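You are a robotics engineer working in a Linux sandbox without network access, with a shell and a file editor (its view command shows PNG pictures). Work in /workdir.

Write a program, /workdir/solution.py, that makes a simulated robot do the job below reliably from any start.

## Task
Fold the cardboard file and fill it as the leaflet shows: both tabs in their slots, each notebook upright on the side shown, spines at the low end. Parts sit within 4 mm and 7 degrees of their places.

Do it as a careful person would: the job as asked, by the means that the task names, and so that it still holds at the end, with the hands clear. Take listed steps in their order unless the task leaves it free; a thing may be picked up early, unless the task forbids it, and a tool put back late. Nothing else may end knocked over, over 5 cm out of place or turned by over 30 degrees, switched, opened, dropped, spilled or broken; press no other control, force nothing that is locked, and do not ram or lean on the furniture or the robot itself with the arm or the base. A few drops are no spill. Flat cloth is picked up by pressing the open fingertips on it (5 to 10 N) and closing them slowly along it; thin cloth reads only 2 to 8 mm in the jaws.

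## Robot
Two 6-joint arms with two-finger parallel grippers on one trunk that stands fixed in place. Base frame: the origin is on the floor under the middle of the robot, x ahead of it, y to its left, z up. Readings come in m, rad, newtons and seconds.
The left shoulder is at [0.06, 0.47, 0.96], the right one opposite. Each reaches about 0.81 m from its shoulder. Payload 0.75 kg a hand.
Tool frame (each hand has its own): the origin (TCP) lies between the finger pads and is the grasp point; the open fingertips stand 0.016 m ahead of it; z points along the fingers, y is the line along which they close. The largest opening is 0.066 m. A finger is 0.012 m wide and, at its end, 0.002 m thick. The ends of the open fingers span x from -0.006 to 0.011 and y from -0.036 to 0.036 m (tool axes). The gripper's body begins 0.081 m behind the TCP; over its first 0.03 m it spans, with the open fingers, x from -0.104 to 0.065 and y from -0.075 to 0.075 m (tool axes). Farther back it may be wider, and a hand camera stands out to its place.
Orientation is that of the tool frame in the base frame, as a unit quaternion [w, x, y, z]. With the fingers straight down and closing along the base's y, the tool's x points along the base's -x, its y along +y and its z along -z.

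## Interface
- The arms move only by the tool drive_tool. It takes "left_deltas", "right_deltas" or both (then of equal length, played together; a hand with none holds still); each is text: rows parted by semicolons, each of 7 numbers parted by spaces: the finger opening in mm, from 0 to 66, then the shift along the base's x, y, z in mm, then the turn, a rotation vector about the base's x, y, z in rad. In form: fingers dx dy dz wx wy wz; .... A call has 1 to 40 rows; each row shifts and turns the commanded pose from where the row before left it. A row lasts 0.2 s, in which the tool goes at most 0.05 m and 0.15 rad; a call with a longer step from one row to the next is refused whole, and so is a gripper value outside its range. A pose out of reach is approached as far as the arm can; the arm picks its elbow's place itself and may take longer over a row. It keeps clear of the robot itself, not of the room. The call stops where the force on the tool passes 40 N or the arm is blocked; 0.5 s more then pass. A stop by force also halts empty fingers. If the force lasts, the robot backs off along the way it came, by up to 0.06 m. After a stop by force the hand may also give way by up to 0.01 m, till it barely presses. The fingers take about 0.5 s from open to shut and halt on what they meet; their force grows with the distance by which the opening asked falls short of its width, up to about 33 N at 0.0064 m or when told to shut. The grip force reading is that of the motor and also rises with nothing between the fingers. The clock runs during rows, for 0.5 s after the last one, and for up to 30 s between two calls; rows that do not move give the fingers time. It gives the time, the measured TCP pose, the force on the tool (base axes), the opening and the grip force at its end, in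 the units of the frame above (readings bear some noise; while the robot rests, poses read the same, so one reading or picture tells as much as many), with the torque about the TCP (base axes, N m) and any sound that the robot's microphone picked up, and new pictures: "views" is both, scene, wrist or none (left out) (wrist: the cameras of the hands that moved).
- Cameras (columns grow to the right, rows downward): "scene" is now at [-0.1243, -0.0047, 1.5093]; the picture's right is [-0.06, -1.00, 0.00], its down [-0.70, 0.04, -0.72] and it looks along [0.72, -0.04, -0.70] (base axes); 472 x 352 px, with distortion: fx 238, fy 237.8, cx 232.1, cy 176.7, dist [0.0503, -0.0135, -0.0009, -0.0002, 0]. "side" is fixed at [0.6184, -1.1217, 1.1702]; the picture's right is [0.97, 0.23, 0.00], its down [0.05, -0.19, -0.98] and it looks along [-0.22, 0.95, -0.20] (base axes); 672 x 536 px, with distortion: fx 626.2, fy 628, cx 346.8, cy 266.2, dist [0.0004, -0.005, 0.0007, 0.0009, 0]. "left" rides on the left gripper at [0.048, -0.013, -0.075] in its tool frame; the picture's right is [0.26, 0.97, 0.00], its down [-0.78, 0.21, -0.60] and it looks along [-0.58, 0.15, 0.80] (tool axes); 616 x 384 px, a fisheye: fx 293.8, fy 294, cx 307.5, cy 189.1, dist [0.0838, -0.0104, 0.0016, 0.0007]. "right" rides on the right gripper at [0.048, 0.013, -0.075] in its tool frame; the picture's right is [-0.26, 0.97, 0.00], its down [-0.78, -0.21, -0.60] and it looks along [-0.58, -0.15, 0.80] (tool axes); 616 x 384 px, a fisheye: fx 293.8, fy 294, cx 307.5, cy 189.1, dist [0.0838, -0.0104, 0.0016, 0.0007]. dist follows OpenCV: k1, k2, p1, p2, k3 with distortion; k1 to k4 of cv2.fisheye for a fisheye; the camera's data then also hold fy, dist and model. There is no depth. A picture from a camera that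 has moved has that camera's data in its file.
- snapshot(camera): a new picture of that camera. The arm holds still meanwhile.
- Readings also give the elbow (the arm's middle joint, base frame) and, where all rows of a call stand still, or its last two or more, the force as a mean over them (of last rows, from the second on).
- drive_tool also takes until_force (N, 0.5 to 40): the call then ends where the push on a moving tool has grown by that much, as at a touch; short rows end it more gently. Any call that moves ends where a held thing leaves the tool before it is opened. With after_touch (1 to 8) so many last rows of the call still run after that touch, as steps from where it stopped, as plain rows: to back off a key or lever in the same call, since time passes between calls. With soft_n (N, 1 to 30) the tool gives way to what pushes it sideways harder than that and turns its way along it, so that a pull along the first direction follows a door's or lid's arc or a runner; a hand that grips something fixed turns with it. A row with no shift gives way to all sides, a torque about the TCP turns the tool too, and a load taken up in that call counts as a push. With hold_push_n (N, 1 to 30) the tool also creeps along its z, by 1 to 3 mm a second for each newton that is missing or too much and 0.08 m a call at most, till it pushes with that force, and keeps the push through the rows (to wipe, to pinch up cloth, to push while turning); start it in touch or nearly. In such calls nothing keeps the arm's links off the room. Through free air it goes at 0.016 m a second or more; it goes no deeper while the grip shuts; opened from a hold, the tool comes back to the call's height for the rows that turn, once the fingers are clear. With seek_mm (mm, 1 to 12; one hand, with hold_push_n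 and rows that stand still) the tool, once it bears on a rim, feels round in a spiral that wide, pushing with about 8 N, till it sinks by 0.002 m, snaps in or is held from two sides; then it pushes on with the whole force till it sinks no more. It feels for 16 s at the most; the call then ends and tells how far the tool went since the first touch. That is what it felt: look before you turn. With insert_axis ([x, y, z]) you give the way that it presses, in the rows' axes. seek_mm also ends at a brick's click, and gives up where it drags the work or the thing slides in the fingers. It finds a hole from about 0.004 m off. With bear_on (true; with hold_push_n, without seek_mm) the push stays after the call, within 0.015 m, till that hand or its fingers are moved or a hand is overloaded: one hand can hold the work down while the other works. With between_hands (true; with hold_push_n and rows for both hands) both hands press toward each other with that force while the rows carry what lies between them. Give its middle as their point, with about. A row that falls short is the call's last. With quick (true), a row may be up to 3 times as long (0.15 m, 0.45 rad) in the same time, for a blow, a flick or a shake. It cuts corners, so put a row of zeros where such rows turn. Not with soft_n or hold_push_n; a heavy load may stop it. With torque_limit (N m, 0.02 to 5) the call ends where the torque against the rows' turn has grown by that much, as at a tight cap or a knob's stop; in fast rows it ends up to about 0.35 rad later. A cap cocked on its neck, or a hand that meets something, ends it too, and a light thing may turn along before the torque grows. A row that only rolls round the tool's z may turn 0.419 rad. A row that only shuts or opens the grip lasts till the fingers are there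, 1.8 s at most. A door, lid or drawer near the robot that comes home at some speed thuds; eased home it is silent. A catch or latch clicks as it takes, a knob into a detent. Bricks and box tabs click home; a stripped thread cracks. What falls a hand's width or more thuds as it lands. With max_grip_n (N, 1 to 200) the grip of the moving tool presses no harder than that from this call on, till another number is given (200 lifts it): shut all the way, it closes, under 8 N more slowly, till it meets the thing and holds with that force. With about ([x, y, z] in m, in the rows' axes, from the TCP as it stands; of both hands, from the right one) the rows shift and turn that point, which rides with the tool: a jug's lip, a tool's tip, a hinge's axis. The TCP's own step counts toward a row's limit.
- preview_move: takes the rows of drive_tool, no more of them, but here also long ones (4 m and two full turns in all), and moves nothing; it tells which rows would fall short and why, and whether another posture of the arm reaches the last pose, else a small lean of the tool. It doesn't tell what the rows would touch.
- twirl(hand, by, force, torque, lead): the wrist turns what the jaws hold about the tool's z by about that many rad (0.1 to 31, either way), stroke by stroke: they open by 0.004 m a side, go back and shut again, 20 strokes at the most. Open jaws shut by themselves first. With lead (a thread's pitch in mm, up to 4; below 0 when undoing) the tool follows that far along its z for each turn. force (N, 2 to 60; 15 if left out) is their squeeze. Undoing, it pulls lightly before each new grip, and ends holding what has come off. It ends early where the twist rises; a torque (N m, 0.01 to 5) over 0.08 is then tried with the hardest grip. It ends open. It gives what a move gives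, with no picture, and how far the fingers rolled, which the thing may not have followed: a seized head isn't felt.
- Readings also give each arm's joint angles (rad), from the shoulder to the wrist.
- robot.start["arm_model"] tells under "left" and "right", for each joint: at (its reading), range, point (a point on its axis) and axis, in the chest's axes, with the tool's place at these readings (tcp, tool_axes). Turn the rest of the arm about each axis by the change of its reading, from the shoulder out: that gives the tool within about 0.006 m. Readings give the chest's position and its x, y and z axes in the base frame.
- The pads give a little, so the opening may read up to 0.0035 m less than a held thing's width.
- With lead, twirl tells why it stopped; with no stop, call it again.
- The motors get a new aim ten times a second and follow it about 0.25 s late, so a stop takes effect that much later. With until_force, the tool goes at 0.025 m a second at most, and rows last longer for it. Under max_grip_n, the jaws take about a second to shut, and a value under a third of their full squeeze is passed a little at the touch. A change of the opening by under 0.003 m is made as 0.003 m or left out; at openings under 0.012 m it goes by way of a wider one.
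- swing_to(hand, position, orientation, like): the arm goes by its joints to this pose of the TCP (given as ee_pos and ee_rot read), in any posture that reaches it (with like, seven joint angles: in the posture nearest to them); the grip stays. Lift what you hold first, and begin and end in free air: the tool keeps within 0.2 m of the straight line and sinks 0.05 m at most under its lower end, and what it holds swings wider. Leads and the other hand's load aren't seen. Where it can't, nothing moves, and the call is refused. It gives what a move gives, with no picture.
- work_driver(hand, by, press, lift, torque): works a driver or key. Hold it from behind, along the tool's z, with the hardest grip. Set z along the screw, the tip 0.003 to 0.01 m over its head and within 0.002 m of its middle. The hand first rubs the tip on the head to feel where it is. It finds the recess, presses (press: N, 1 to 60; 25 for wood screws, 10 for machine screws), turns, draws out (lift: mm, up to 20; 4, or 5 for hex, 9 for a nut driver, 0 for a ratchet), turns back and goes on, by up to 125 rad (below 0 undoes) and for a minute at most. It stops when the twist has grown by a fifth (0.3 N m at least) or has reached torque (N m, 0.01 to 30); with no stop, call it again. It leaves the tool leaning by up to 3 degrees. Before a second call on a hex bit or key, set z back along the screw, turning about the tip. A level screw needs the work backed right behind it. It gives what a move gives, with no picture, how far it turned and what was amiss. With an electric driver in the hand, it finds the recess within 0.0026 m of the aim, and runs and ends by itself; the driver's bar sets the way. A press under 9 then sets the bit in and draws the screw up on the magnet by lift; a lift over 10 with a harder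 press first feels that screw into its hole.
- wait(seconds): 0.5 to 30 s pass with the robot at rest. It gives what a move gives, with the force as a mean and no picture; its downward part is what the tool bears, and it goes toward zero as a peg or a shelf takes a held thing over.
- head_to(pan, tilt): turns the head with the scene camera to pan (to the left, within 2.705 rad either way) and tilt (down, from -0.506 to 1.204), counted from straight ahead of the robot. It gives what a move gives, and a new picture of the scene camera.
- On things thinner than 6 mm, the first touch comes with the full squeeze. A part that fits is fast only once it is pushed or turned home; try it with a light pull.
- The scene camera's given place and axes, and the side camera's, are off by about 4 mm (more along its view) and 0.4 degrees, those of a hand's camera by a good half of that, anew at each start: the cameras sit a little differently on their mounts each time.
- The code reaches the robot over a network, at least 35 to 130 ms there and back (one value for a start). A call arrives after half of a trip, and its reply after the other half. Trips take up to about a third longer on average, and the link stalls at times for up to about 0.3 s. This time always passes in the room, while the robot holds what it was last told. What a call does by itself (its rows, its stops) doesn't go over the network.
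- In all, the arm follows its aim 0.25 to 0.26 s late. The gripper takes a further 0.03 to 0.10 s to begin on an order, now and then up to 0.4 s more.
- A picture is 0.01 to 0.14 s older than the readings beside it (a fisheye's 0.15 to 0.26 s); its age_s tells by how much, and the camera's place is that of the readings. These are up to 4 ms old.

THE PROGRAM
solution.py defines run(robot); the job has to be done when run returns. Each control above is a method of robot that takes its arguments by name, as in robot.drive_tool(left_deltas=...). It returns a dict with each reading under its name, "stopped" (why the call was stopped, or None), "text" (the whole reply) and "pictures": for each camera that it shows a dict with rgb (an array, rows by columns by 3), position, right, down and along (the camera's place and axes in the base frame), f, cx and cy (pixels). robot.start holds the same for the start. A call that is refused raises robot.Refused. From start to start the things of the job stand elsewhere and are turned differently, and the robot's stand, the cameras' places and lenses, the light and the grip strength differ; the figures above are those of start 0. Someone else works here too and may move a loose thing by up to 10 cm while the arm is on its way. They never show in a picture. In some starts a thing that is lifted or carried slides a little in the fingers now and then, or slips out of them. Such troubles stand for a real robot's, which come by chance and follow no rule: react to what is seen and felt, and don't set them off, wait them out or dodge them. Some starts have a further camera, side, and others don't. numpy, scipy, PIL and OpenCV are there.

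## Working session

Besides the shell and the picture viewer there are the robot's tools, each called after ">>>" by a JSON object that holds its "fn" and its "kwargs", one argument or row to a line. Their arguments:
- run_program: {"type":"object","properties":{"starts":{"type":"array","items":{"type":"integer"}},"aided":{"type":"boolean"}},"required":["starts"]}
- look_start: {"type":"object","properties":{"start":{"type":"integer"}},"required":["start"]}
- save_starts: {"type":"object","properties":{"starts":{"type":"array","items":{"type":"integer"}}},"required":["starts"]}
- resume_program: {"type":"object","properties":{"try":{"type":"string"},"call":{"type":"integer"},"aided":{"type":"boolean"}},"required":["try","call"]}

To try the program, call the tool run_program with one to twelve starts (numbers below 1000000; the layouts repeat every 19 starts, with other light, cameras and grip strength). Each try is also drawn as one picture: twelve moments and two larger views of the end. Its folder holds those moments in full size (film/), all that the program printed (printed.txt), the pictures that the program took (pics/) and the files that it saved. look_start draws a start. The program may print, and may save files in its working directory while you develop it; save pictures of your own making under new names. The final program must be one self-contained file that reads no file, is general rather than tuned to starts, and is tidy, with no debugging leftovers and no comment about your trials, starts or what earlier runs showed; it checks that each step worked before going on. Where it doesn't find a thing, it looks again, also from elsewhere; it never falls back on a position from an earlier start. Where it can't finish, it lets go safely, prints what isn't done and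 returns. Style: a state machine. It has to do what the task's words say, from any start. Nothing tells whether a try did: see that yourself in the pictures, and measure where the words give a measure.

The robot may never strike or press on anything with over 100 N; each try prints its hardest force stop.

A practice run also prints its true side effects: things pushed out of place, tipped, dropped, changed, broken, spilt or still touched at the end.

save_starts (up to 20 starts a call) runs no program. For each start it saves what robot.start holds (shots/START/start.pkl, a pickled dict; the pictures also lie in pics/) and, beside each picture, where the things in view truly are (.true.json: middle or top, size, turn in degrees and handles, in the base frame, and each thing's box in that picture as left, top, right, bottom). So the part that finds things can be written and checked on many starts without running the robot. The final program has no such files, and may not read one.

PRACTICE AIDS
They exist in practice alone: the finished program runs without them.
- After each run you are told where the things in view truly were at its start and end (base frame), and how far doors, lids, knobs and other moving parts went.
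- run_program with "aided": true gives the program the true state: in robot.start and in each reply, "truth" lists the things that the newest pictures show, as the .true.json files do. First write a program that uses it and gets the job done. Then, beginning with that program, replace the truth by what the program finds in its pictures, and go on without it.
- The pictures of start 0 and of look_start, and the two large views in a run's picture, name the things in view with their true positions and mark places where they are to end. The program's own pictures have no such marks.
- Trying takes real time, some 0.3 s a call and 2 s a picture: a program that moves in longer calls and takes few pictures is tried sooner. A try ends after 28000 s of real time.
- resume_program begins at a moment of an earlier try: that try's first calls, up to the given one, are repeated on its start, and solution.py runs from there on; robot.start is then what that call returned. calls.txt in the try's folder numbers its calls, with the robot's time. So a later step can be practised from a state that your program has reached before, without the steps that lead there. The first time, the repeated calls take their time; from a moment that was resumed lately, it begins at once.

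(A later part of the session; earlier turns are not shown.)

```bash
cd /workdir; cat src/80_job.py src/70_plan.py src/65_books.py dev/spy.py
```

```text
# ------------------------------------------------------------------ the job

class Job:
    """A state machine: each state is a method that does its part and gives the next state."""

    MOST_TRIES, MOST_TROUBLES = 5, 14

    def __init__(self, robot):
        self.robot, self.room = robot, Room()
        self.left, self.right = Arm(robot, 'left', self.room), Arm(robot, 'right', self.room)
        self.left.partner, self.right.partner = self.right, self.left
        self.planner = Planner(self.room, self.left, self.right)
        self.chance = np.random.default_rng(0)
        self.working = self.holder = None
        self.calibrated = False
        self.state = self.expected = None
        self.loaded = []
        self.tries, self.slides, self.troubles = Counter(), 0, 0

    def run(self, state):
        while state:
            try:
                state = state()
            except (Trouble, self.robot.Refused) as trouble:
                print('Trouble:', trouble)
                self.troubles += 1
                state = self.recover if self.troubles <= self.MOST_TROUBLES else None

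    # ------------------------------------------------------------- states

    def start(self):
        for arm in (self.left, self.right):
            arm.park()
        return self.survey

    def calibrate(self):
        calibrate(self.use(self.left), self.room, self.state, self.chance, 9, (280, 380))
        calibrate(self.use(self.right), self.room, self.state, self.chance, 6, (300, 500))
        self.calibrated = True
        return self.inspect

    def inspect(self):
        self.find_file(self.left)
        return self.decide

    def decide(self):
        steps = [fold for fold in FOLDS if not fold.done(self.state)]
        steps += [book for book in BOOKS if book.name not in self.loaded]
        if not steps:
            return self.finish
        step = steps[0]
        if self.tries[step.name] >= self.MOST_TRIES:
            return self.finish
        ease = self.planner.best_ease(step, self.state, self.state[None, :3])[0]
        if ease < EASY - 0.03 and self.slides < 3 and not self.loaded:
            coming = [later for later in steps[:4] if later is not BOOKS[1]]
            found = self.planner.relocation(coming, self.state)
            if found:
                return partial(self.slide, *found)
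        self.slides = 0
        return partial(self.fold if isinstance(step, Fold) else self.load, step)

    def slide(self, arm, script):
        self.slides += 1
        self.expected = np.r_[spot_of(on_table(self.state[:3]) @ script.carried[-1]), self.state[3:]]
        self.perform(arm, script)
        return self.inspect

    def fold(self, fold):
        way = self.choose_way(fold)
        self.expected = altered(self.state, fold.result)
        self.perform(*self.planner.ways(fold, self.state)[way])
        return self.inspect

    def load(self, book):
        arm = self.use(self.right)
        self.find_books()
        way = ways_to_load(book)[self.choose_way(book)]
        margins = self.planner.book_margins(book, way, self.state[None, :3])[..., 0]
        flip, posture = np.unravel_index(margins.argmax(), margins.shape)
        hold = book_hold(book, *way[0]) @ (FLIP if flip else HERE)
        place = on_table(self.state[:3]) @ book.place
        tips = book_route(book, self.room.books[book.name], place[None], *way[1:])[0] @ hold
        arm.travel(arm.reach.joints(back(tips[0], 75))[posture])
        arm.grip(46, FULL)
        if not arm.move(tips[0], step=8):
            raise Trouble(f'the hand met something over the {book.name} notebook')
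        arm.grip(0)
        if abs(arm.width - book.size[1] + 1.5) > 3.5:
            raise Trouble(f'the fingers missed the {book.name} notebook')
        arm.push = 3 * Z
        arm.move(*tips[1:3], step=10)
        arm.move(*tips[3:11])
        arm.move(up(tips[12], 130), step=4)
        arm.move(tips[12], step=7)
        arm.push = np.zeros(3)
        arm.grip(book.size[1] + 8)
        arm.move(up(tips[12], book.depth + 15), step=8)
        arm.grip(WIDE)
        self.room.put(book, place)
        self.loaded.append(book.name)
        return self.decide

    def recover(self):
        arm = self.working
        if arm:
            arm.push = np.zeros(3)
            arm.grip(WIDE)
            arm.move(back(arm.tip, 40), up(back(arm.tip, 40), 40), step=10)
        self.release_hold()
        return self.inspect if self.calibrated else self.start

    def finish(self):
        self.use(None)

    # ------------------------------------------------------------ helpers

    def use(self, arm):
        """Only one arm is over the table at a time."""
        if self.working not in (None, arm):
            self.working.park()
        self.working = arm
        return arm

    def choose_way(self, step):
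        ease = self.planner.ease(step, self.state, self.state[None, :3])[:, 0]
        self.tries[step.name] += 1
        if ease.max() < BARELY:
            raise Trouble(f'no room to {step.name}')
        worth = [min(e, 0.3) - 0.005 * way - 0.06 * self.tries[step.name, way] - (e < BARELY) for way, e in enumerate(ease)]
        way = int(np.argmax(worth))
        self.tries[step.name, way] += 1
        return way

    def file_views(self, arm, count):
        """Pictures of the file from the places that tell most about it."""
        def slopes(joints):
            view = arm.lens.moved_to(arm.camera(joints))
            edge = contour(self.expected, view.eye)
            shown = view.shows(view.project(edge.points))
            return (state_slopes(self.expected, edge) / view.pixel_size(edge.points)[:, None])[shown] * shown.mean() ** 2 / 3

        things = carry(on_table(self.expected[:3]), shape_of(self.expected))
        candidates = viewpoints(self.use(arm), self.room, things, (280, 400), self.chance, 60)
        views = []
        for joints in most_telling(candidates, slopes, count, arm.goal):
            arm.travel(joints)
            views.append(arm.look())
        return views

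    def perform(self, arm, script):
        """Play a script on the file, while the other hand holds it if need be."""
        turned = self.approach(self.use(arm), script)
        self.confirm(arm)
        self.room.file_states = [self.state, self.expected]
        if script.holds:
            hold = script.holds[script.hold_margins(arm, self.state[None, :3]).argmax()]
            self.holder = arm.partner
            self.play(self.holder, hold, self.approach(self.holder, hold))
            if not CARD - 3.5 < self.holder.width < CARD + 3:
                raise Trouble('the other hand missed the side')
        self.play(arm, script, turned)
        self.release_hold()
        arm.grip(WIDE)

    def approach(self, arm, script):
        """Go to where a script begins, in the posture that suits it best; gives the way round of the hand."""
        margins = script.margins(arm, self.state[None, :3])[..., 0]
        flip, posture = np.unravel_index(margins.argmax(), margins.shape)
        turned = FLIP if flip else HERE
        arm.travel(arm.reach.joints(on_table(self.state[:3]) @ script.path()[0] @ turned)[posture])
        return turned

    def play(self, arm, script, turned):
        arm.grip(script[0][2]['opening'], FULL)
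        halted = False
        for i, (action, args, options) in enumerate(script):
            if action == 'go_on_alone':
                self.release_hold()
                continue
            if action != 'move':
                getattr(arm, action)(*args)
                continue
            tips = on_table(self.state[:3]) @ np.array(args) @ turned
            first = np.linalg.norm((tips - arm.tip)[:, :3, 3], axis=1).argmin() if halted else 0
            opening = np.broadcast_to(arm.opening if options['opening'] is None else options['opening'], len(tips))[first:]
            halted = not arm.move(*tips[first:], **{**options, 'opening': opening})
            if halted and i < script.approach:
                raise Trouble('the hand met something on its way to the card')

    def release_hold(self):
        arm, self.holder = self.holder, None
        if arm:
            arm.press(0)
            arm.grip(26)
            arm.move(back(arm.tip, 85))
            arm.grip(WIDE)
            arm.park()


def run(robot):
    job = Job(robot)
    job.run(job.start)

# ---------------------------------------------------------------- planning

SPOTS = grid(np.arange(260, 620, 20), np.arange(-140, 480, 20), np.arange(-180, 180, 10))
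EASY, BARELY = 0.22, 0.08


class Planner:
    """Tells how easily a step is done with the file at some spot, and where to take the file if it is not."""

    def __init__(self, room, left, right):
        self.room, self.left, self.right = room, left, right

    def ways(self, fold, state):
        """The left arm works; where the file has to be held, the arms may also change parts."""
        scripts = fold.moves(state)
        return [(self.left, script) for script in scripts] + [(self.right, script) for script in scripts if script.holds]

    def script_ease(self, arm, script, shape, spots):
        ease = script.margins(arm, spots).max((0, 1))
        if len(script.carried) > 1:
            swept = carry(np.array(script.carried[1:]), shape).reshape(-1, 3)
            fair = np.flatnonzero(ease > 0)
            ease[fair[self.room.clearance(carry(on_table(spots[fair]), swept)).min(1) < 6]] = 0
        if script.holds:
            fair = ease > 0
            ease[fair] = np.minimum(ease[fair], script.hold_margins(arm, spots[fair]).max(0))
        return ease

    def book_margins(self, book, way, spots):
        grip, gate, draw = way
        earlier = BOOKS[:[other.name for other in BOOKS].index(book.name)]
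        room, files = self.room.without(book.name, *[other.name for other in earlier]), on_table(spots)
        routes = book_route(book, room.books[book.name], files @ book.place, gate, draw)
        gaps = [room.clearance(carry(routes[:, 3:10], outline_of(book.size)))]
        for other in earlier:
            in_file = carry(inverse(files)[:, None] @ routes[:, 3:10], outline_of(book.size))
            gaps.append(box_distance(in_file, *standing(other.place, other.size)))
        margins = self.right.reach.margins(routes @ book_hold(book, *grip), room, straightest=0.05)
        return margins * (np.min(gaps, (0, 2, 3)) > 12)

    def ease(self, step, state, spots):
        """The ease of each way to do a step, at each spot."""
        if isinstance(step, Book):
            return np.array([self.book_margins(step, way, spots).max((0, 1)) for way in ways_to_load(step)])
        shape = shape_of(state)
        return np.array([self.script_ease(*way, shape, spots) for way in self.ways(step, state)])

    def best_ease(self, step, state, spots):
        """The ease of the best way at each spot; the file stays at one spot for both notebooks."""
        ease = np.full(len(spots), 0.4)
        for part in BOOKS if isinstance(step, Book) else [step]:
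            fair = ease > 0
            ways = self.ease(part, state, spots[fair])
            ease[fair] = np.minimum(ease[fair], (np.minimum(ways, 0.4) - 0.003 * np.arange(len(ways))[:, None]).max(0))
        return ease

    def rank_spots(self, steps, state, spots):
        """A merit for each spot: it must suit the first step, and is the better the more of the next it suits."""
        merit, left = np.zeros(len(spots)), np.arange(len(spots))
        for i, step in enumerate(steps):
            ease = self.best_ease(step, state, spots[left])
            merit[left] += np.where(ease > BARELY / 2, ease + (ease > EASY), 0) * 0.5 ** i
            left = left[ease > BARELY / 2]
            left = left[np.argsort(-merit[left])[:1500]]
            if not len(left):
                break
            if isinstance(step, Fold):
                state = altered(state, step.result)
        return merit

    def slide(self, state, spot):
        """The arm and the script that take the file to a spot, or None. It may turn early or late on the way."""
        here, shape = on_table(state[:3]), shape_of(state)
        gap = min(4, self.room.clearance(carry(here, shape)).min() - 1)
        for powers in ((1, 1, 1), (0.5, 0.5, 2), (2, 2, 0.5)):
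            route = state[:3] + spot_way(state[:3], spot) * np.linspace(0, 1, 8)[:, None] ** powers
            if self.room.holds(shape, route[1:], gap).all():
                scripts = ways_to_slide(state, inverse(here) @ on_table(route))
                for arm in (self.left, self.right):
                    for script in scripts:
                        if script.margins(arm, state[None, :3]).max() > 0.17:
                            return arm, script
        return None

    def relocation(self, steps, state):
        """The best slide that makes the next steps easier, or else one that leads toward it; None to stay."""
        spots = np.vstack([state[:3], SPOTS[self.room.holds(shape_of(state), SPOTS)]])
        merit = self.rank_spots(steps, state, spots)
        worth = merit - 2e-4 * spot_distance(spots, state[:3])
        better = np.flatnonzero(worth > worth[0] + 0.04)
        better = better[np.argsort(-worth[better])]
        if not len(better):
            return None
        nearer = np.argsort(spot_distance(spots, spots[better[0]]))
        nearer = nearer[:np.flatnonzero(nearer == 0)[0]]
        for i in (*better[:20], *better[20:620:6], *nearer[:1200:8]):
            found = self.slide(state, spots[i])
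            if found:
                return found
        return None



# ---------------------------------------------------------- the notebooks
# A notebook's frame: the origin under its middle, x from the spine to the fore-edge.

# Where it ends in the file; how deep it is gripped; how far to the second side of its place it comes in; and
# the gates it may come through: so far behind its place and so high.
Book = namedtuple('Book', 'name size place depth aside gates')
BOOKS = (Book('orange', np.array([150, 22, 185]), shift(0, -14, CARD), 30, 7, ((0, 138),)),
         Book('green', np.array([155, 24, 210]), shift(0, 14, CARD), 21, 12, ((0, 203), (185, 138))))
RACK_FLOOR, RACK = 10, np.array([164, 124, 70])
# Where along its top the fingertips hold it, and how far they lean.
BOOK_GRIPS = ((0, 0), (3, 15), (5, 30), (-5, 45), (-20, 60), (-25, 75), (-30, 88))


def ways_to_load(book):
    return [(grip, gate, draw) for grip in BOOK_GRIPS for gate in book.gates for draw in (0, 70)]


def standing(frame, size):
    return frame @ shift(z=size[2] / 2), size / 2


def outline_of(size):
    return grid(np.linspace(-0.5, 0.5, 7), (-0.5, 0.5), (0, 1)) * size


def book_hold(book, x, lean):
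    depth = book.depth if lean < 70 else book.depth - 5
    return hand((x, 0, book.size[2] - depth), (cs(lean)[1], 0, -cs(lean)[0]), Y)


def book_route(book, frame, places, gate, draw):
    """A notebook's frames on the way to each place: 4 to lift it, drawing it back; 6 across; 3 to lower it."""
    out = frame @ np.array([HERE, shift(z=8), shift(-draw, 0, 72), shift(-1.5 * draw, 0, 138)])
    start, height = spot_of(out[-1]), out[-1, 2, 3] - TABLE
    way = spot_way(start, spot_of(places @ shift(-gate[0], book.aside)))
    t = np.linspace(1 / 6, 1, 6)[:, None]
    across = on_table(start + way[:, None] * t) @ pose(origin=Z * (height + np.minimum(2 * t, 1) * (gate[1] - height)))
    down = places[:, None] @ np.array([shift(0, book.aside, 135), shift(z=70), HERE])
    return np.concatenate([np.broadcast_to(out, (len(places), 4, 4, 4)), across, down], 1)
"""Development harness: logs, marks for resuming, and the true state."""
import sys,pickle,glob,os,time,traceback,json
sys.path.insert(0,'/workdir/dev')
import sol
from sol import *
np.set_printoptions(precision=1,suppress=True,linewidth=200)
AB={'fs':('side',-1),'ss':('side',1),'fsle':('ear',-1,-1),'fste':('ear',-1,1),'ssle':('ear',1,-1),'sste':('ear',1,1),'tow':('outer',1),'twt':('top',1),'tiw':('inner',1),'low':('outer',-1),'lwt':('top',-1),'liw':('inner',-1)}
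PIV={k:PANELS[n].point for k,n in AB.items()}; PIV.update(fste=(94,-92.8,1.5),sste=(94,92.8,1.5),fsle=(-94,-61.2,1.5),ssle=(-94,61.2,1.5))
def short(name): return ''.join(w[0] for w in name.replace('cardboard file','').split()) if name.startswith('cardboard file') else None
def true_file(th,old):
    st=np.zeros(15) if old is None else old.copy(); t={short(n):x for n,x in th.items() if short(n) is not None}
    for k,n in AB.items():
        if k in t: st[SLOT[n]]=t[k]['now']
    A=[];B=[];U=[];V=[]
    for k,x in t.items():
        if k=='': A.append((0,0,1.5)); B.append(x['centre'])
        elif k in AB: M=panel_frame(AB[k],st); U.append(M[:3,:3]@PANELS[AB[k]].axis); V.append(x['axis']); A.append(carry(M,PIV[k])); B.append(x['pivot'])
    if len(A)<2: return st,99,list(AB)
    A=np.array(A); B=1000*np.array(B); a0,b0=A.mean(0),B.mean(0)
    R=Rotation.align_vectors(np.vstack([B-b0,100*np.array(V)]),np.vstack([A-a0,100*np.array(U)]))[0].as_matrix()
    st[:3]=spot_of(pose(R,b0-R@a0)); return st,np.degrees(np.arccos(min(1,R[2,2]))),[k for k in AB if k not in t]
def text(st,stale=()):
    a=lambda *ks:'/'.join('%.0f%s'%(st[SLOT[AB[k]]]+0.,'?'*(k in stale)) for k in ks).replace('-0','0')
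    return '@%.0f,%.0f,%.0f F %s S %s L %s T %s'%(*st[:3],a('fs','fsle','fste'),a('ss','ssle','sste'),a('low','lwt','liw'),a('tow','twt','tiw'))
class Spy:
    def __init__(s,robot):
        s.r=robot; s.start=robot.start; s.Refused=robot.Refused; s.out=open('out.txt','w',buffering=1); s.truth={t['name']:t for t in robot.start.get('truth',[])}; s.fresh={}; s.notes=[]; s.time=0
    def pr(s,*a): print(*a,file=s.out)
    def __getattr__(s,name):
        def call(**kw):
            try: r=getattr(s.r,name)(**kw)
            except s.Refused as e: s.notes.append('REFUSED %s %s'%(name,str(e)[:90])); raise
            s.time=r.get('time_s',s.time)
            if name in('snapshot','head_to') or kw.get('views'): t={t['name']:t for t in r.get('truth',[])}; s.truth.update(t); s.fresh.update(t)
            else:
                for l in r['text'].split('\n'):
                    if l.startswith('heard'): s.notes.append(l[7:])
                    elif 'left the tool' in l: s.notes.append('slip')
                    elif l.startswith('stopped'): s.notes.append('STOP '+l.split(':')[1].split('(')[0].strip()[:50])
                    elif 'short' in l and not l.startswith('stops so'): s.notes.append('SHORT '+l[:100])
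            return r
        return call
def pack(v): return dict(lens={k:x for k,x in v.lens.items() if k!='rgb'},png=cv2.imencode('.png',v.rgb)[1],place=v.place)
def unpack(d,side='left'): return View({**d['lens'],'rgb':cv2.imdecode(d['png'],1)},d['place'],free_of_fingers(side) if side else None)
def keep(kind,**d):
    with open('data.pkl','ab') as f: pickle.dump((kind,d),f)
def records(run):
    with open(run+'/data.pkl','rb') as f:
        while True:
            try: yield pickle.load(f)
            except EOFError: return
START=int(os.getcwd().split('start')[-1]) if 'start' in os.getcwd() else None
class Logged(Job):
    true=None; doing='begin'; stop_at=None
    def mark(s):
        d={k:v for k,v in vars(s).items() if k not in('robot','left','right','planner','working','holder')}
        arms={a.side:{k:v for k,v in vars(a).items() if k not in('robot','lens','room','partner')} for a in(s.left,s.right)}
        for a in arms.values(): a['reply']={k:v for k,v in a['reply'].items() if k!='pictures'}
        pickle.dump((d,arms,s.working and s.working.side,s.robot.truth),open('mark%d.pkl'%s.robot.r._n,'wb'))
    def unmark(s,run,n):
        d,arms,w,s.robot.truth=pickle.load(open('/workdir/runs/%s/mark%d.pkl'%(run,n),'rb')); vars(s).update(d); s.planner=Planner(s.room,s.left,s.right)
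        for a in(s.left,s.right): vars(a).update(arms[a.side]); a.room=s.room
        s.working=w and getattr(s,w)
    force={}
    def choose_way(s,step):
        w=super().choose_way(step)
        if step.name in s.force: order=s.force[step.name]; n=len(step.moves(s.state)); w=w//n*n+order[(s.tries[step.name]-1)%len(order)]
        pass; s.doing='%s:%d(%.2f)'%(step.name.replace('the ',''),w,s.planner.ease(step,s.state,s.state[None,:3])[w,0]); return w
    def slide(s,arm,script):
        s.doing='slide %s %s'%(arm.side[0],spot_of(on_table(s.state[:3])@script.carried[-1]).round().astype(int)); return super().slide(arm,script)
    def decide(s):
        s.mark(); nxt=super().decide()
        if s.stop_at and s.stop_at(s,nxt): return None
        return nxt
    watch=()
    def perform(s,arm,script):
        if any(w in s.doing for w in s.watch):
            def show():
                r=s.robot; r.fresh={}
                for c in ('side' if 'side' in r.start['pictures'] else 'scene',arm.side): r.snapshot(camera=c)
                t,tilt,stale=true_file(r.fresh,s.true); e=TALL if 'tall' in s.doing else LOW; D=inverse(on_table(s.state[:3]))
                r.pr('      %s dx %.0f tilt %.0f tip %s w %.0f %s'%(text(t,stale).split(' L ')[1],(D@on_table(t[:3]))[0,3],tilt,(D@arm.tip)[:3,3].round().astype(int),arm.width,' '.join(r.notes))); r.notes.clear()
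            arm.show=show; old=list(script); script.clear(); n=script.approach
            for i,a in enumerate(old):
                if a[0]=='move' and len(a[1])>5: h=len(a[1])//2; script.extend([('move',a[1][:h],a[2]),('show',(),{})]); a=('move',a[1][h:],a[2])
                script.append(a)
                if i>=n and (a[0]=='move' or a[1][:2]==(0,FULL)) and i<len(old)-1 and not(a[0]=='move' and a[2]['opening'] in(57,47,37,29,26,19,16,13)): script.append(('show',(),{}))
        super().perform(arm,script); vars(arm).pop('show',0)
    def recover(s): s.robot.notes.append('RECOVER'); return super().recover()
    def note_truth(s,extra=''):
        r=s.robot
        if r.fresh: s.true,tilt,stale=true_file(r.fresh,s.true); t=text(s.true,stale)+(' TILT %.0f'%tilt if tilt>1.5 else '')
        else: t=''
        r.pr('%4d %-28s %s %s %s'%(r.r._n,s.doing,t,extra,' '.join(r.notes))); r.notes.clear(); s.doing='(look)'
class Aided(Logged):
    def survey(s):
        from pl2 import layout
        from geo import truth
        for pan,tilt in((0.15,0.8),(0.6,0.8),(-0.35,0.8)): r=s.robot.head_to(pan=pan,tilt=tilt); p=r['pictures']['scene']; keep('scene',view=pack(View(p,camera_place(p))),head=(pan,tilt),truth=r['truth'])
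        s.robot.head_to(pan=0.15,tilt=0.8); th={**truth(START%19),**s.robot.truth}; s.true=true_file(th,None)[0]; _,room=layout(START%19,th); vars(s.room).update(vars(room))
        s.state=s.expected=s.true.copy(); s.room.file_states=[s.state]; return s.calibrate
    def find_file(s,arm):
        s.robot.fresh={}; views=s.file_views(arm,2); doing=s.doing; s.note_truth()
        keep('file',views=[pack(v) for v in views],side=arm.side,before=s.state,expected=s.expected,true=s.true,doing=doing); s.state=s.expected=s.true.copy(); s.room.file_states=[s.state]
    def confirm(s,arm):
        s.robot.fresh={}; v=arm.look(); t=true_file(s.robot.fresh,s.true)[0]; keep('hover',view=pack(v),side=arm.side,state=s.state,true=t,doing=s.doing)
        if spot_distance(t[:3],s.state[:3])>10: s.robot.notes.append('MOVED'); s.expected=t; raise Trouble('moved')
    def book_views(s):
        arm=s.right; things=np.vstack([carry(s.room.books[b.name],outline_of(b.size)) for b in BOOKS if b.name not in s.loaded] or [carry(s.room.books[b.name],outline_of(b.size)) for b in BOOKS])
        s.robot.fresh={}; views=[]
        for q in viewpoints(s.use(arm),s.room,things,(280,420),s.chance,2): arm.travel(q); views.append(arm.look())
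        keep('books',views=[pack(v) for v in views],truth=dict(s.robot.truth),loaded=list(s.loaded))
    def true_book(s,b): t=s.robot.truth[b.name+' notebook']; return on_table((*1000*np.array(t['centre'][:2]),t['yaw']))@shift(z=1000*t['centre'][2]-b.size[2]/2-TABLE),t['tilt']
    def find_books(s):
        s.book_views()
        for b in BOOKS: s.room.put(b,s.true_book(b)[0])
    def load(s,book):
        nxt=super().load(book); s.robot.fresh={}; s.file_views(s.right,1); s.note_truth(); s.report(); return nxt
    def report(s):
        for b in BOOKS:
            if b.name in s.loaded: F,tilt=s.true_book(b); D=inverse(on_table(s.true[:3]))@F; s.robot.pr('    ',b.name,D[:3,3],'yaw %.0f tilt %.0f'%(spot_of(D)[2],tilt))
def launch(robot,cls,resume=None,first='decide',**attrs):
    spy=Spy(robot); t=time.time()
    if resume: spy.start=pickle.load(open('/workdir/runs/%s/start.pkl'%resume[0],'rb'))
    pickle.dump(dict(spy.start),open('start.pkl','wb')); job=cls(spy)
    if resume: job.unmark(*resume)
    for k,v in attrs.items(): setattr(cls,k,staticmethod(v) if callable(v) else v)
    try: job.run(getattr(job,first) if resume else job.start)
    except Exception: spy.pr(traceback.format_exc()[-900:])
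    spy.pr('END',job.doing,' '.join(spy.notes),'sim %.0f real %.0f'%(spy.time,time.time()-t))
```

```bash
cd /workdir; cat src/10_base.py src/30_card.py src/40_view.py
```

```text
"""Fold the cardboard file and stand both notebooks in it, as the leaflet shows.

Lengths are in mm, joint angles in rad, the angles of the card in degrees.
"""
import re
from collections import Counter, namedtuple
from copy import copy
from functools import partial

import cv2
import numpy as np
from scipy.ndimage import gaussian_filter, map_coordinates
from scipy.spatial.transform import Rotation

TABLE = 740.0
X, Y, Z = np.eye(3)
HERE = np.eye(4)


class Trouble(Exception):
    """A step could not be done or did not work."""


# ---------------------------------------------------------------- geometry

def unit(v):
    v = np.asarray(v, float)
    return v / np.maximum(np.linalg.norm(v, axis=-1, keepdims=True), 1e-12)


def cs(degrees):
    return np.array([np.cos(np.radians(degrees)), np.sin(np.radians(degrees))])


def rotation(vector):
    vector = np.asarray(vector, float)
    return Rotation.from_rotvec(vector.reshape(-1, 3)).as_matrix().reshape(*vector.shape, 3)


def turn_between(a, b):
    return Rotation.from_matrix(b[:3, :3] @ a[:3, :3].T).as_rotvec()


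def pose(axes=np.eye(3), origin=(0, 0, 0)):
    axes, origin = np.asarray(axes, float), np.asarray(origin, float)
    out = np.zeros(np.broadcast_shapes(axes.shape[:-2], origin.shape[:-1]) + (4, 4))
    out[..., :3, :3], out[..., :3, 3], out[..., 3, 3] = axes, origin, 1
    return out


def shift(x=0.0, y=0.0, z=0.0):
    return pose(origin=(x, y, z))


def inverse(frame):
    return np.linalg.inv(frame)


def carry(frame, points):
    """Points (n, 3) or one point of a frame, or of many frames, in the parent's axes."""
    points = np.asarray(points, float)
    if points.ndim == 1:
        return frame[..., :3, :3] @ points + frame[..., :3, 3]
    return points @ np.swapaxes(frame[..., :3, :3], -1, -2) + frame[..., None, :3, 3]


def hinge(point, axis, degrees):
    axes = rotation(np.multiply.outer(np.radians(degrees), np.asarray(axis, float)))
    return pose(axes, point - axes @ np.asarray(point, float))


def twist(v):
    return pose(rotation(v[3:]), v[:3])


def untwist(frame):
    return np.r_[frame[:3, 3], turn_between(HERE, frame)]


def on_table(spot):
    """The frame of a thing that stands at x, y and is turned by so many degrees."""
    spot = np.asarray(spot, float)
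    origin = np.stack([spot[..., 0], spot[..., 1], spot[..., 0] * 0 + TABLE], -1)
    return pose(rotation(np.multiply.outer(np.radians(spot[..., 2]), Z)), origin)


def spot_of(frame):
    return np.stack([frame[..., 0, 3], frame[..., 1, 3], np.degrees(np.arctan2(frame[..., 1, 0], frame[..., 0, 0]))], -1)


def spot_way(start, goals):
    way = goals - start
    way[..., 2] = (way[..., 2] + 180) % 360 - 180
    return way


def spot_distance(start, goals):
    return np.linalg.norm(spot_way(start, goals) * (1, 1, 2), axis=-1)


def grid(*ranges):
    return np.stack(np.meshgrid(*ranges, indexing='ij'), -1).reshape(-1, len(ranges))


def blend(a, b, t):
    axes = rotation(np.multiply.outer(t, turn_between(a, b))) @ a[:3, :3]
    return pose(axes, a[:3, 3] + np.multiply.outer(t, b[:3, 3] - a[:3, 3]))


def fill_in(start, goals, step, angle):
    """The poses after start, through the goals, at most a step and an angle apart."""
    path = []
    for goal in goals:
        far = np.linalg.norm(goal[:3, 3] - start[:3, 3]) / step
        n = max(1, int(np.ceil(max(far, np.linalg.norm(turn_between(start, goal)) / angle))))
        path.extend(blend(start, goal, np.arange(1, n + 1) / n))
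        start = goal
    return path


def box_distance(points, frame, half):
    out = abs((points - frame[:3, 3]) @ frame[:3, :3]) - half
    return np.linalg.norm(np.maximum(out, 0), axis=-1) + np.minimum(out.max(-1), 0)


# ---------------------------------------------------------------- the file
# Its frame: the origin under the middle of the floor, x to the tall end, y to the second side.
# Its state: x, y and turn on the table, then the angle of each crease.

FIRST, SECOND, LOW, TALL = -1, 1, -1, 1
CARD = 3.0
Panel = namedtuple('Panel', 'parent point axis outline')
WALL_X = {TALL: (97.2, 218.1, 225.0, 343.8), LOW: (97.2, 155.4, 162.2, 218.3)}
EAR_X, EAR_TIP, SIDE_Y = 94.0, 121.5, 31.5


def band(x0, x1, w0, w1):
    return np.array([(x0, -w0), (x1, -w1), (x1, w1), (x0, w0)])


def side_top(x):
    return min(152.7, 89.3 + (x + EAR_X) * 63.4 / 152.5)


def cut_blank():
    panels = {'floor': Panel(None, None, None, band(-97.2, 97.2, SIDE_Y, SIDE_Y))}
    for s in (FIRST, SECOND):
        outline = [(-EAR_X, SIDE_Y), (-EAR_X, 89.3), (58.5, 152.7), (EAR_X, 152.7), (EAR_X, SIDE_Y)]
        panels['side', s] = Panel('floor', (0, s * SIDE_Y, CARD / 2), s * X, np.array(outline) * (1, s))
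        for e, root, tip in ((LOW, 87.5, 75.5), (TALL, 149.5, 138.7)):
            outline = [(EAR_X, 35), (EAR_X, root), (EAR_TIP, tip), (EAR_TIP, 39), (EAR_TIP - 4, 35)]
            panels['ear', s, e] = Panel(('side', s), (e * EAR_X, 0, CARD / 2), -e * Y, np.array(outline) * (e, s))
    for e, x in WALL_X.items():
        parent = 'floor'
        for i, (part, w0, w1) in enumerate((('outer', 33, 33), ('top', 28.7, 28.7), ('inner', 28.8, 25.6))):
            panels[part, e] = Panel(parent, (e * x[i], 0, CARD / 2), -e * Y, band(e * x[i], e * x[i + 1], w0, w1))
            parent = part, e
    return panels


PANELS = cut_blank()
NUMBER = {name: i for i, name in enumerate(PANELS)}
SLOT = {name: i + 2 for name, i in NUMBER.items() if i}


def lineage(name):
    return [] if name == 'floor' else lineage(PANELS[name].parent) + [name]


def altered(state, changes):
    state = np.array(state, float)
    for name, angle in changes.items():
        state[SLOT[name]] = angle
    return state


def panel_frame(name, state):
    """Takes a point of the flat blank to where this panel has it, in the file's frame."""
    frame = HERE
    for link in lineage(name):
        frame = frame @ hinge(PANELS[link].point, PANELS[link].axis, state[..., SLOT[link]])
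    return frame


def panel_frames(state):
    """The frames of all panels in the base frame: (..., panels, 4, 4)."""
    frames = {'floor': on_table(state[..., :3])}
    for name, slot in SLOT.items():
        panel = PANELS[name]
        frames[name] = frames[panel.parent] @ hinge(panel.point, panel.axis, state[..., slot])
    return np.stack(list(frames.values()), -3)


def edges_of(outline):
    """Start, direction, outward normal and length of each edge of a convex outline."""
    for a, b in zip(outline, np.roll(outline, -1, 0)):
        along = unit(b - a)
        out = np.array([along[1], -along[0]])
        yield a, along, out * np.sign(out @ (a - outline.mean(0))), np.linalg.norm(b - a)


def model_blank(spacing=4.0):
    """Points along all edges with their outward normals and panels, and the faces of each panel."""
    points, normals, owners, faces = [], [], [], []
    for i, panel in enumerate(PANELS.values()):
        planes = [(0, 0, -1, 0), (0, 0, 1, -CARD)]
        for a, along, out, length in edges_of(panel.outline):
            planes.append((*out, 0, -out @ a))
            n = int((length - 3) / spacing)
            for t in (np.arange(n) - (n - 1) / 2) * spacing + length / 2:
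                points.append((*(a + t * along), CARD / 2))
                normals.append((*out, 0))
                owners.append(i)
        faces.append((planes + planes[2:])[:7])
    return np.array(points), np.array(normals), np.array(owners), np.array(faces, float)


EDGE_POINTS, EDGE_NORMALS, EDGE_PANEL, FACES = model_blank()
MOVED_BY = np.array([[link in lineage(name) for link in SLOT] for name in PANELS])
HINGE_POINTS = np.array([PANELS[name].point for name in SLOT])
HINGE_AXES = np.array([PANELS[name].axis for name in SLOT])


def each(frames, points, w=1):
    """Row by row, points (w=1) or directions (w=0) carried by their own frames."""
    return (frames[..., :3, :3] @ points[..., None])[..., 0] + w * frames[..., :3, 3]


def shape_of(state):
    """Points all over the file, in its own frame."""
    return each(panel_frames(np.r_[0, 0, 0, state[3:]])[EDGE_PANEL], EDGE_POINTS)[::7] - TABLE * Z


def card_distance(state, points):
    """How far points of the base frame are from each panel: (..., panels)."""
    planes = FACES @ inverse(panel_frames(state))
    out = np.maximum(np.tensordot(points, planes[..., :3], (-1, -1)) + planes[..., 3], 0)
    return np.hypot(out[..., :2].max(-1), out[..., 2:].max(-1))


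def cast(frames, eye, rays):
    """The first panel that each unit ray meets (-1 for none), and how far away."""
    planes = (FACES @ inverse(frames)).reshape(-1, 4)
    slope = (planes[:, :3] @ rays.T).reshape(len(PANELS), 7, -1)
    t = -(planes @ np.append(eye, 1)).reshape(-1, 7, 1) / np.where(slope == 0, 1e-9, slope)
    enter, leave = np.where(slope < 0, t, 0).max(1), np.where(slope >= 0, t, np.inf).min(1)
    depth = np.where(enter < leave, enter, np.inf)
    return np.where(np.isfinite(depth.min(0)), depth.argmin(0), -1), depth.min(0)


Contour = namedtuple('Contour', 'points across panel outer')


def contour(state, eye):
    """The edges of the card that show from a point; outer ones have no card behind them."""
    frames = panel_frames(state)
    own = frames[EDGE_PANEL]
    points, out, face = each(own, EDGE_POINTS), each(own, EDGE_NORMALS, 0), own[:, :3, 2]
    across = unit(np.cross(np.cross(face, out), points - eye))
    across *= np.sign((across * out).sum(1))[:, None]
    points = points + CARD / 2 * np.sign((across * face).sum(1))[:, None] * face
    far = np.linalg.norm(points - eye, axis=1)
    _, depth = cast(frames, eye, unit(points - 0.3 * across - eye))
    behind, depth_behind = cast(frames, eye, unit(points + 3.5 * across - eye))
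    folded = abs((frames[behind, :3, 2] * face).sum(1)) < 0.87
    inner = (behind != EDGE_PANEL) & (folded | (depth_behind > far + 15)) & (depth_behind > far - 4)
    seen = (depth > far - 5) & ((behind < 0) | inner)
    return Contour(points[seen], across[seen], EDGE_PANEL[seen], behind[seen] < 0)


def state_slopes(state, edge):
    """How far each edge point moves across itself for a unit change of each figure of the state."""
    frames = panel_frames(state)
    pivots = np.vstack([frames[0, :3, 3], each(frames[1:], HINGE_POINTS)])
    axes = np.vstack([Z, each(frames[1:], HINGE_AXES, 0)])
    slopes = np.radians(turning(edge, axes, pivots))
    slopes[:, 1:] *= MOVED_BY[edge.panel]
    return np.hstack([edge.across[:, :2], slopes])


def turning(edge, axes, pivots):
    return (np.cross(axes, edge.points[:, None] - pivots) * edge.across[:, None]).sum(-1)


# ---------------------------------------------------------------- pictures

OPEN_FINGERS = [np.array([(0, 108), (224, 88), (230, 130), (128, 384), (0, 384)]),
                np.array([(376, 165), (396, 136), (505, 208), (616, 242), (616, 384), (406, 384)])]


def camera_place(picture):
    axes = np.array([picture['right'], picture['down'], picture['along']]).T
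    return pose(axes, 1000 * np.array(picture['position']))


def free_of_fingers(side):
    mask = np.ones((384, 616), np.uint8)
    cv2.fillPoly(mask, OPEN_FINGERS, 0)
    return mask if side == 'left' else mask[:, ::-1]


class View:
    """A picture as maps of brightness and of warmth, with the place of its camera."""

    def __init__(self, picture, place, usable=None):
        self.lens, self.place, self.rgb = picture, place, picture['rgb']
        log = np.log(self.rgb.astype(np.float32) + 10)
        self.light = gaussian_filter(log.mean(2), 0.6)
        self.warmth = gaussian_filter(0.7 * log[..., 0] + 0.3 * log[..., 1] - log[..., 2], 0.8)
        self.usable = np.ones(self.light.shape, np.uint8) if usable is None else usable

    @property
    def eye(self):
        return self.place[:3, 3]

    def moved_to(self, place):
        other = copy(self)
        other.place = place
        return other

    def project(self, points):
        return self.pixels((points - self.eye) @ self.place[:3, :3])

    def pixels(self, q):
        k, ahead = self.lens['dist'], np.maximum(q[..., 2], 1e-3)
        if self.lens['model'] == 'fisheye':
            r = np.maximum(np.hypot(q[..., 0], q[..., 1]), 1e-9)
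            t = np.minimum(np.arctan2(r, q[..., 2]), 1.5)
            scale = t * np.polyval([k[3], k[2], k[1], k[0], 1], t * t) / r
            x, y = q[..., 0] * scale, q[..., 1] * scale
        else:
            a, b = np.clip(q[..., 0] / ahead, -2, 2), np.clip(q[..., 1] / ahead, -2, 2)
            r2 = a * a + b * b
            scale = np.polyval([k[4], k[1], k[0], 1], np.minimum(r2, 3))
            x = a * scale + 2 * k[2] * a * b + k[3] * (r2 + 2 * a * a)
            y = b * scale + k[2] * (r2 + 2 * b * b) + 2 * k[3] * a * b
        return np.stack([self.lens['f'] * x + self.lens['cx'], self.lens['fy'] * y + self.lens['cy']], -1)

    def shows(self, pixels):
        return self.read(self.usable, pixels, 0) > 0

    @staticmethod
    def read(image, pixels, order=1):
        return map_coordinates(image, [pixels[..., 1], pixels[..., 0]], order=order)

    def pixel_size(self, points):
        return np.linalg.norm(points - self.eye, axis=-1) / self.lens['f']

    def profiles(self, edge, offsets):
        """The pixels on lines across the edge, at offsets of about so many pixels."""
        middle = self.project(edge.points)
        step = self.project(edge.points + edge.across * self.pixel_size(edge.points)[:, None]) - middle
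        return middle[:, None] + offsets[:, None] * step[:, None]

    def contrast(self, image, edge, frames, width):
        """For each frame that may carry an outline, how much higher the image is inside it than outside."""
        inside, outside = (self.project(carry(frames, edge.points + k * width * edge.across)) for k in (-1, 1))
        drop = np.clip(self.read(image, inside) - self.read(image, outside), -0.3, 0.3)
        return (drop * self.shows(inside) * self.shows(outside)).sum(-1)

    def find_edges(self, image, edge, reach):
        """How many pixels farther out the image has each edge point, and which of them it has."""
        offsets = np.arange(-reach - 1, reach + 1.01, 0.25)
        pixels = self.profiles(edge, offsets)
        line = self.read(image, pixels)
        drop = line[:, :-8] - line[:, 8:]
        drop = np.where(edge.outer[:, None], drop, abs(drop))
        best = drop.argmax(1)
        found = self.shows(pixels).all(1) & (drop.max(1) > 0.06) & (best > 0) & (best < drop.shape[1] - 1)
        return offsets[4:-4][best], found

    def camera_slopes(self, edge):
        """How many pixels each edge point seems to move for a twist of the camera."""
        axes = self.place[:3, :3]
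        return -np.hstack([edge.across @ axes, turning(edge, axes.T, self.eye)]) / self.pixel_size(edge.points)[:, None]


def robust_step(slopes, misses, spread, scale, away=0):
    """The change that best explains the misses, of figures that are so far away from what was expected."""
    step = np.zeros(len(spread))
    for _ in range(6):
        weighted = slopes.T / (1 + ((misses - slopes @ step) / scale) ** 2)
        step = np.linalg.solve(weighted @ slopes + np.diag(spread ** -2.0), weighted @ misses - away / spread ** 2)
    return step
```

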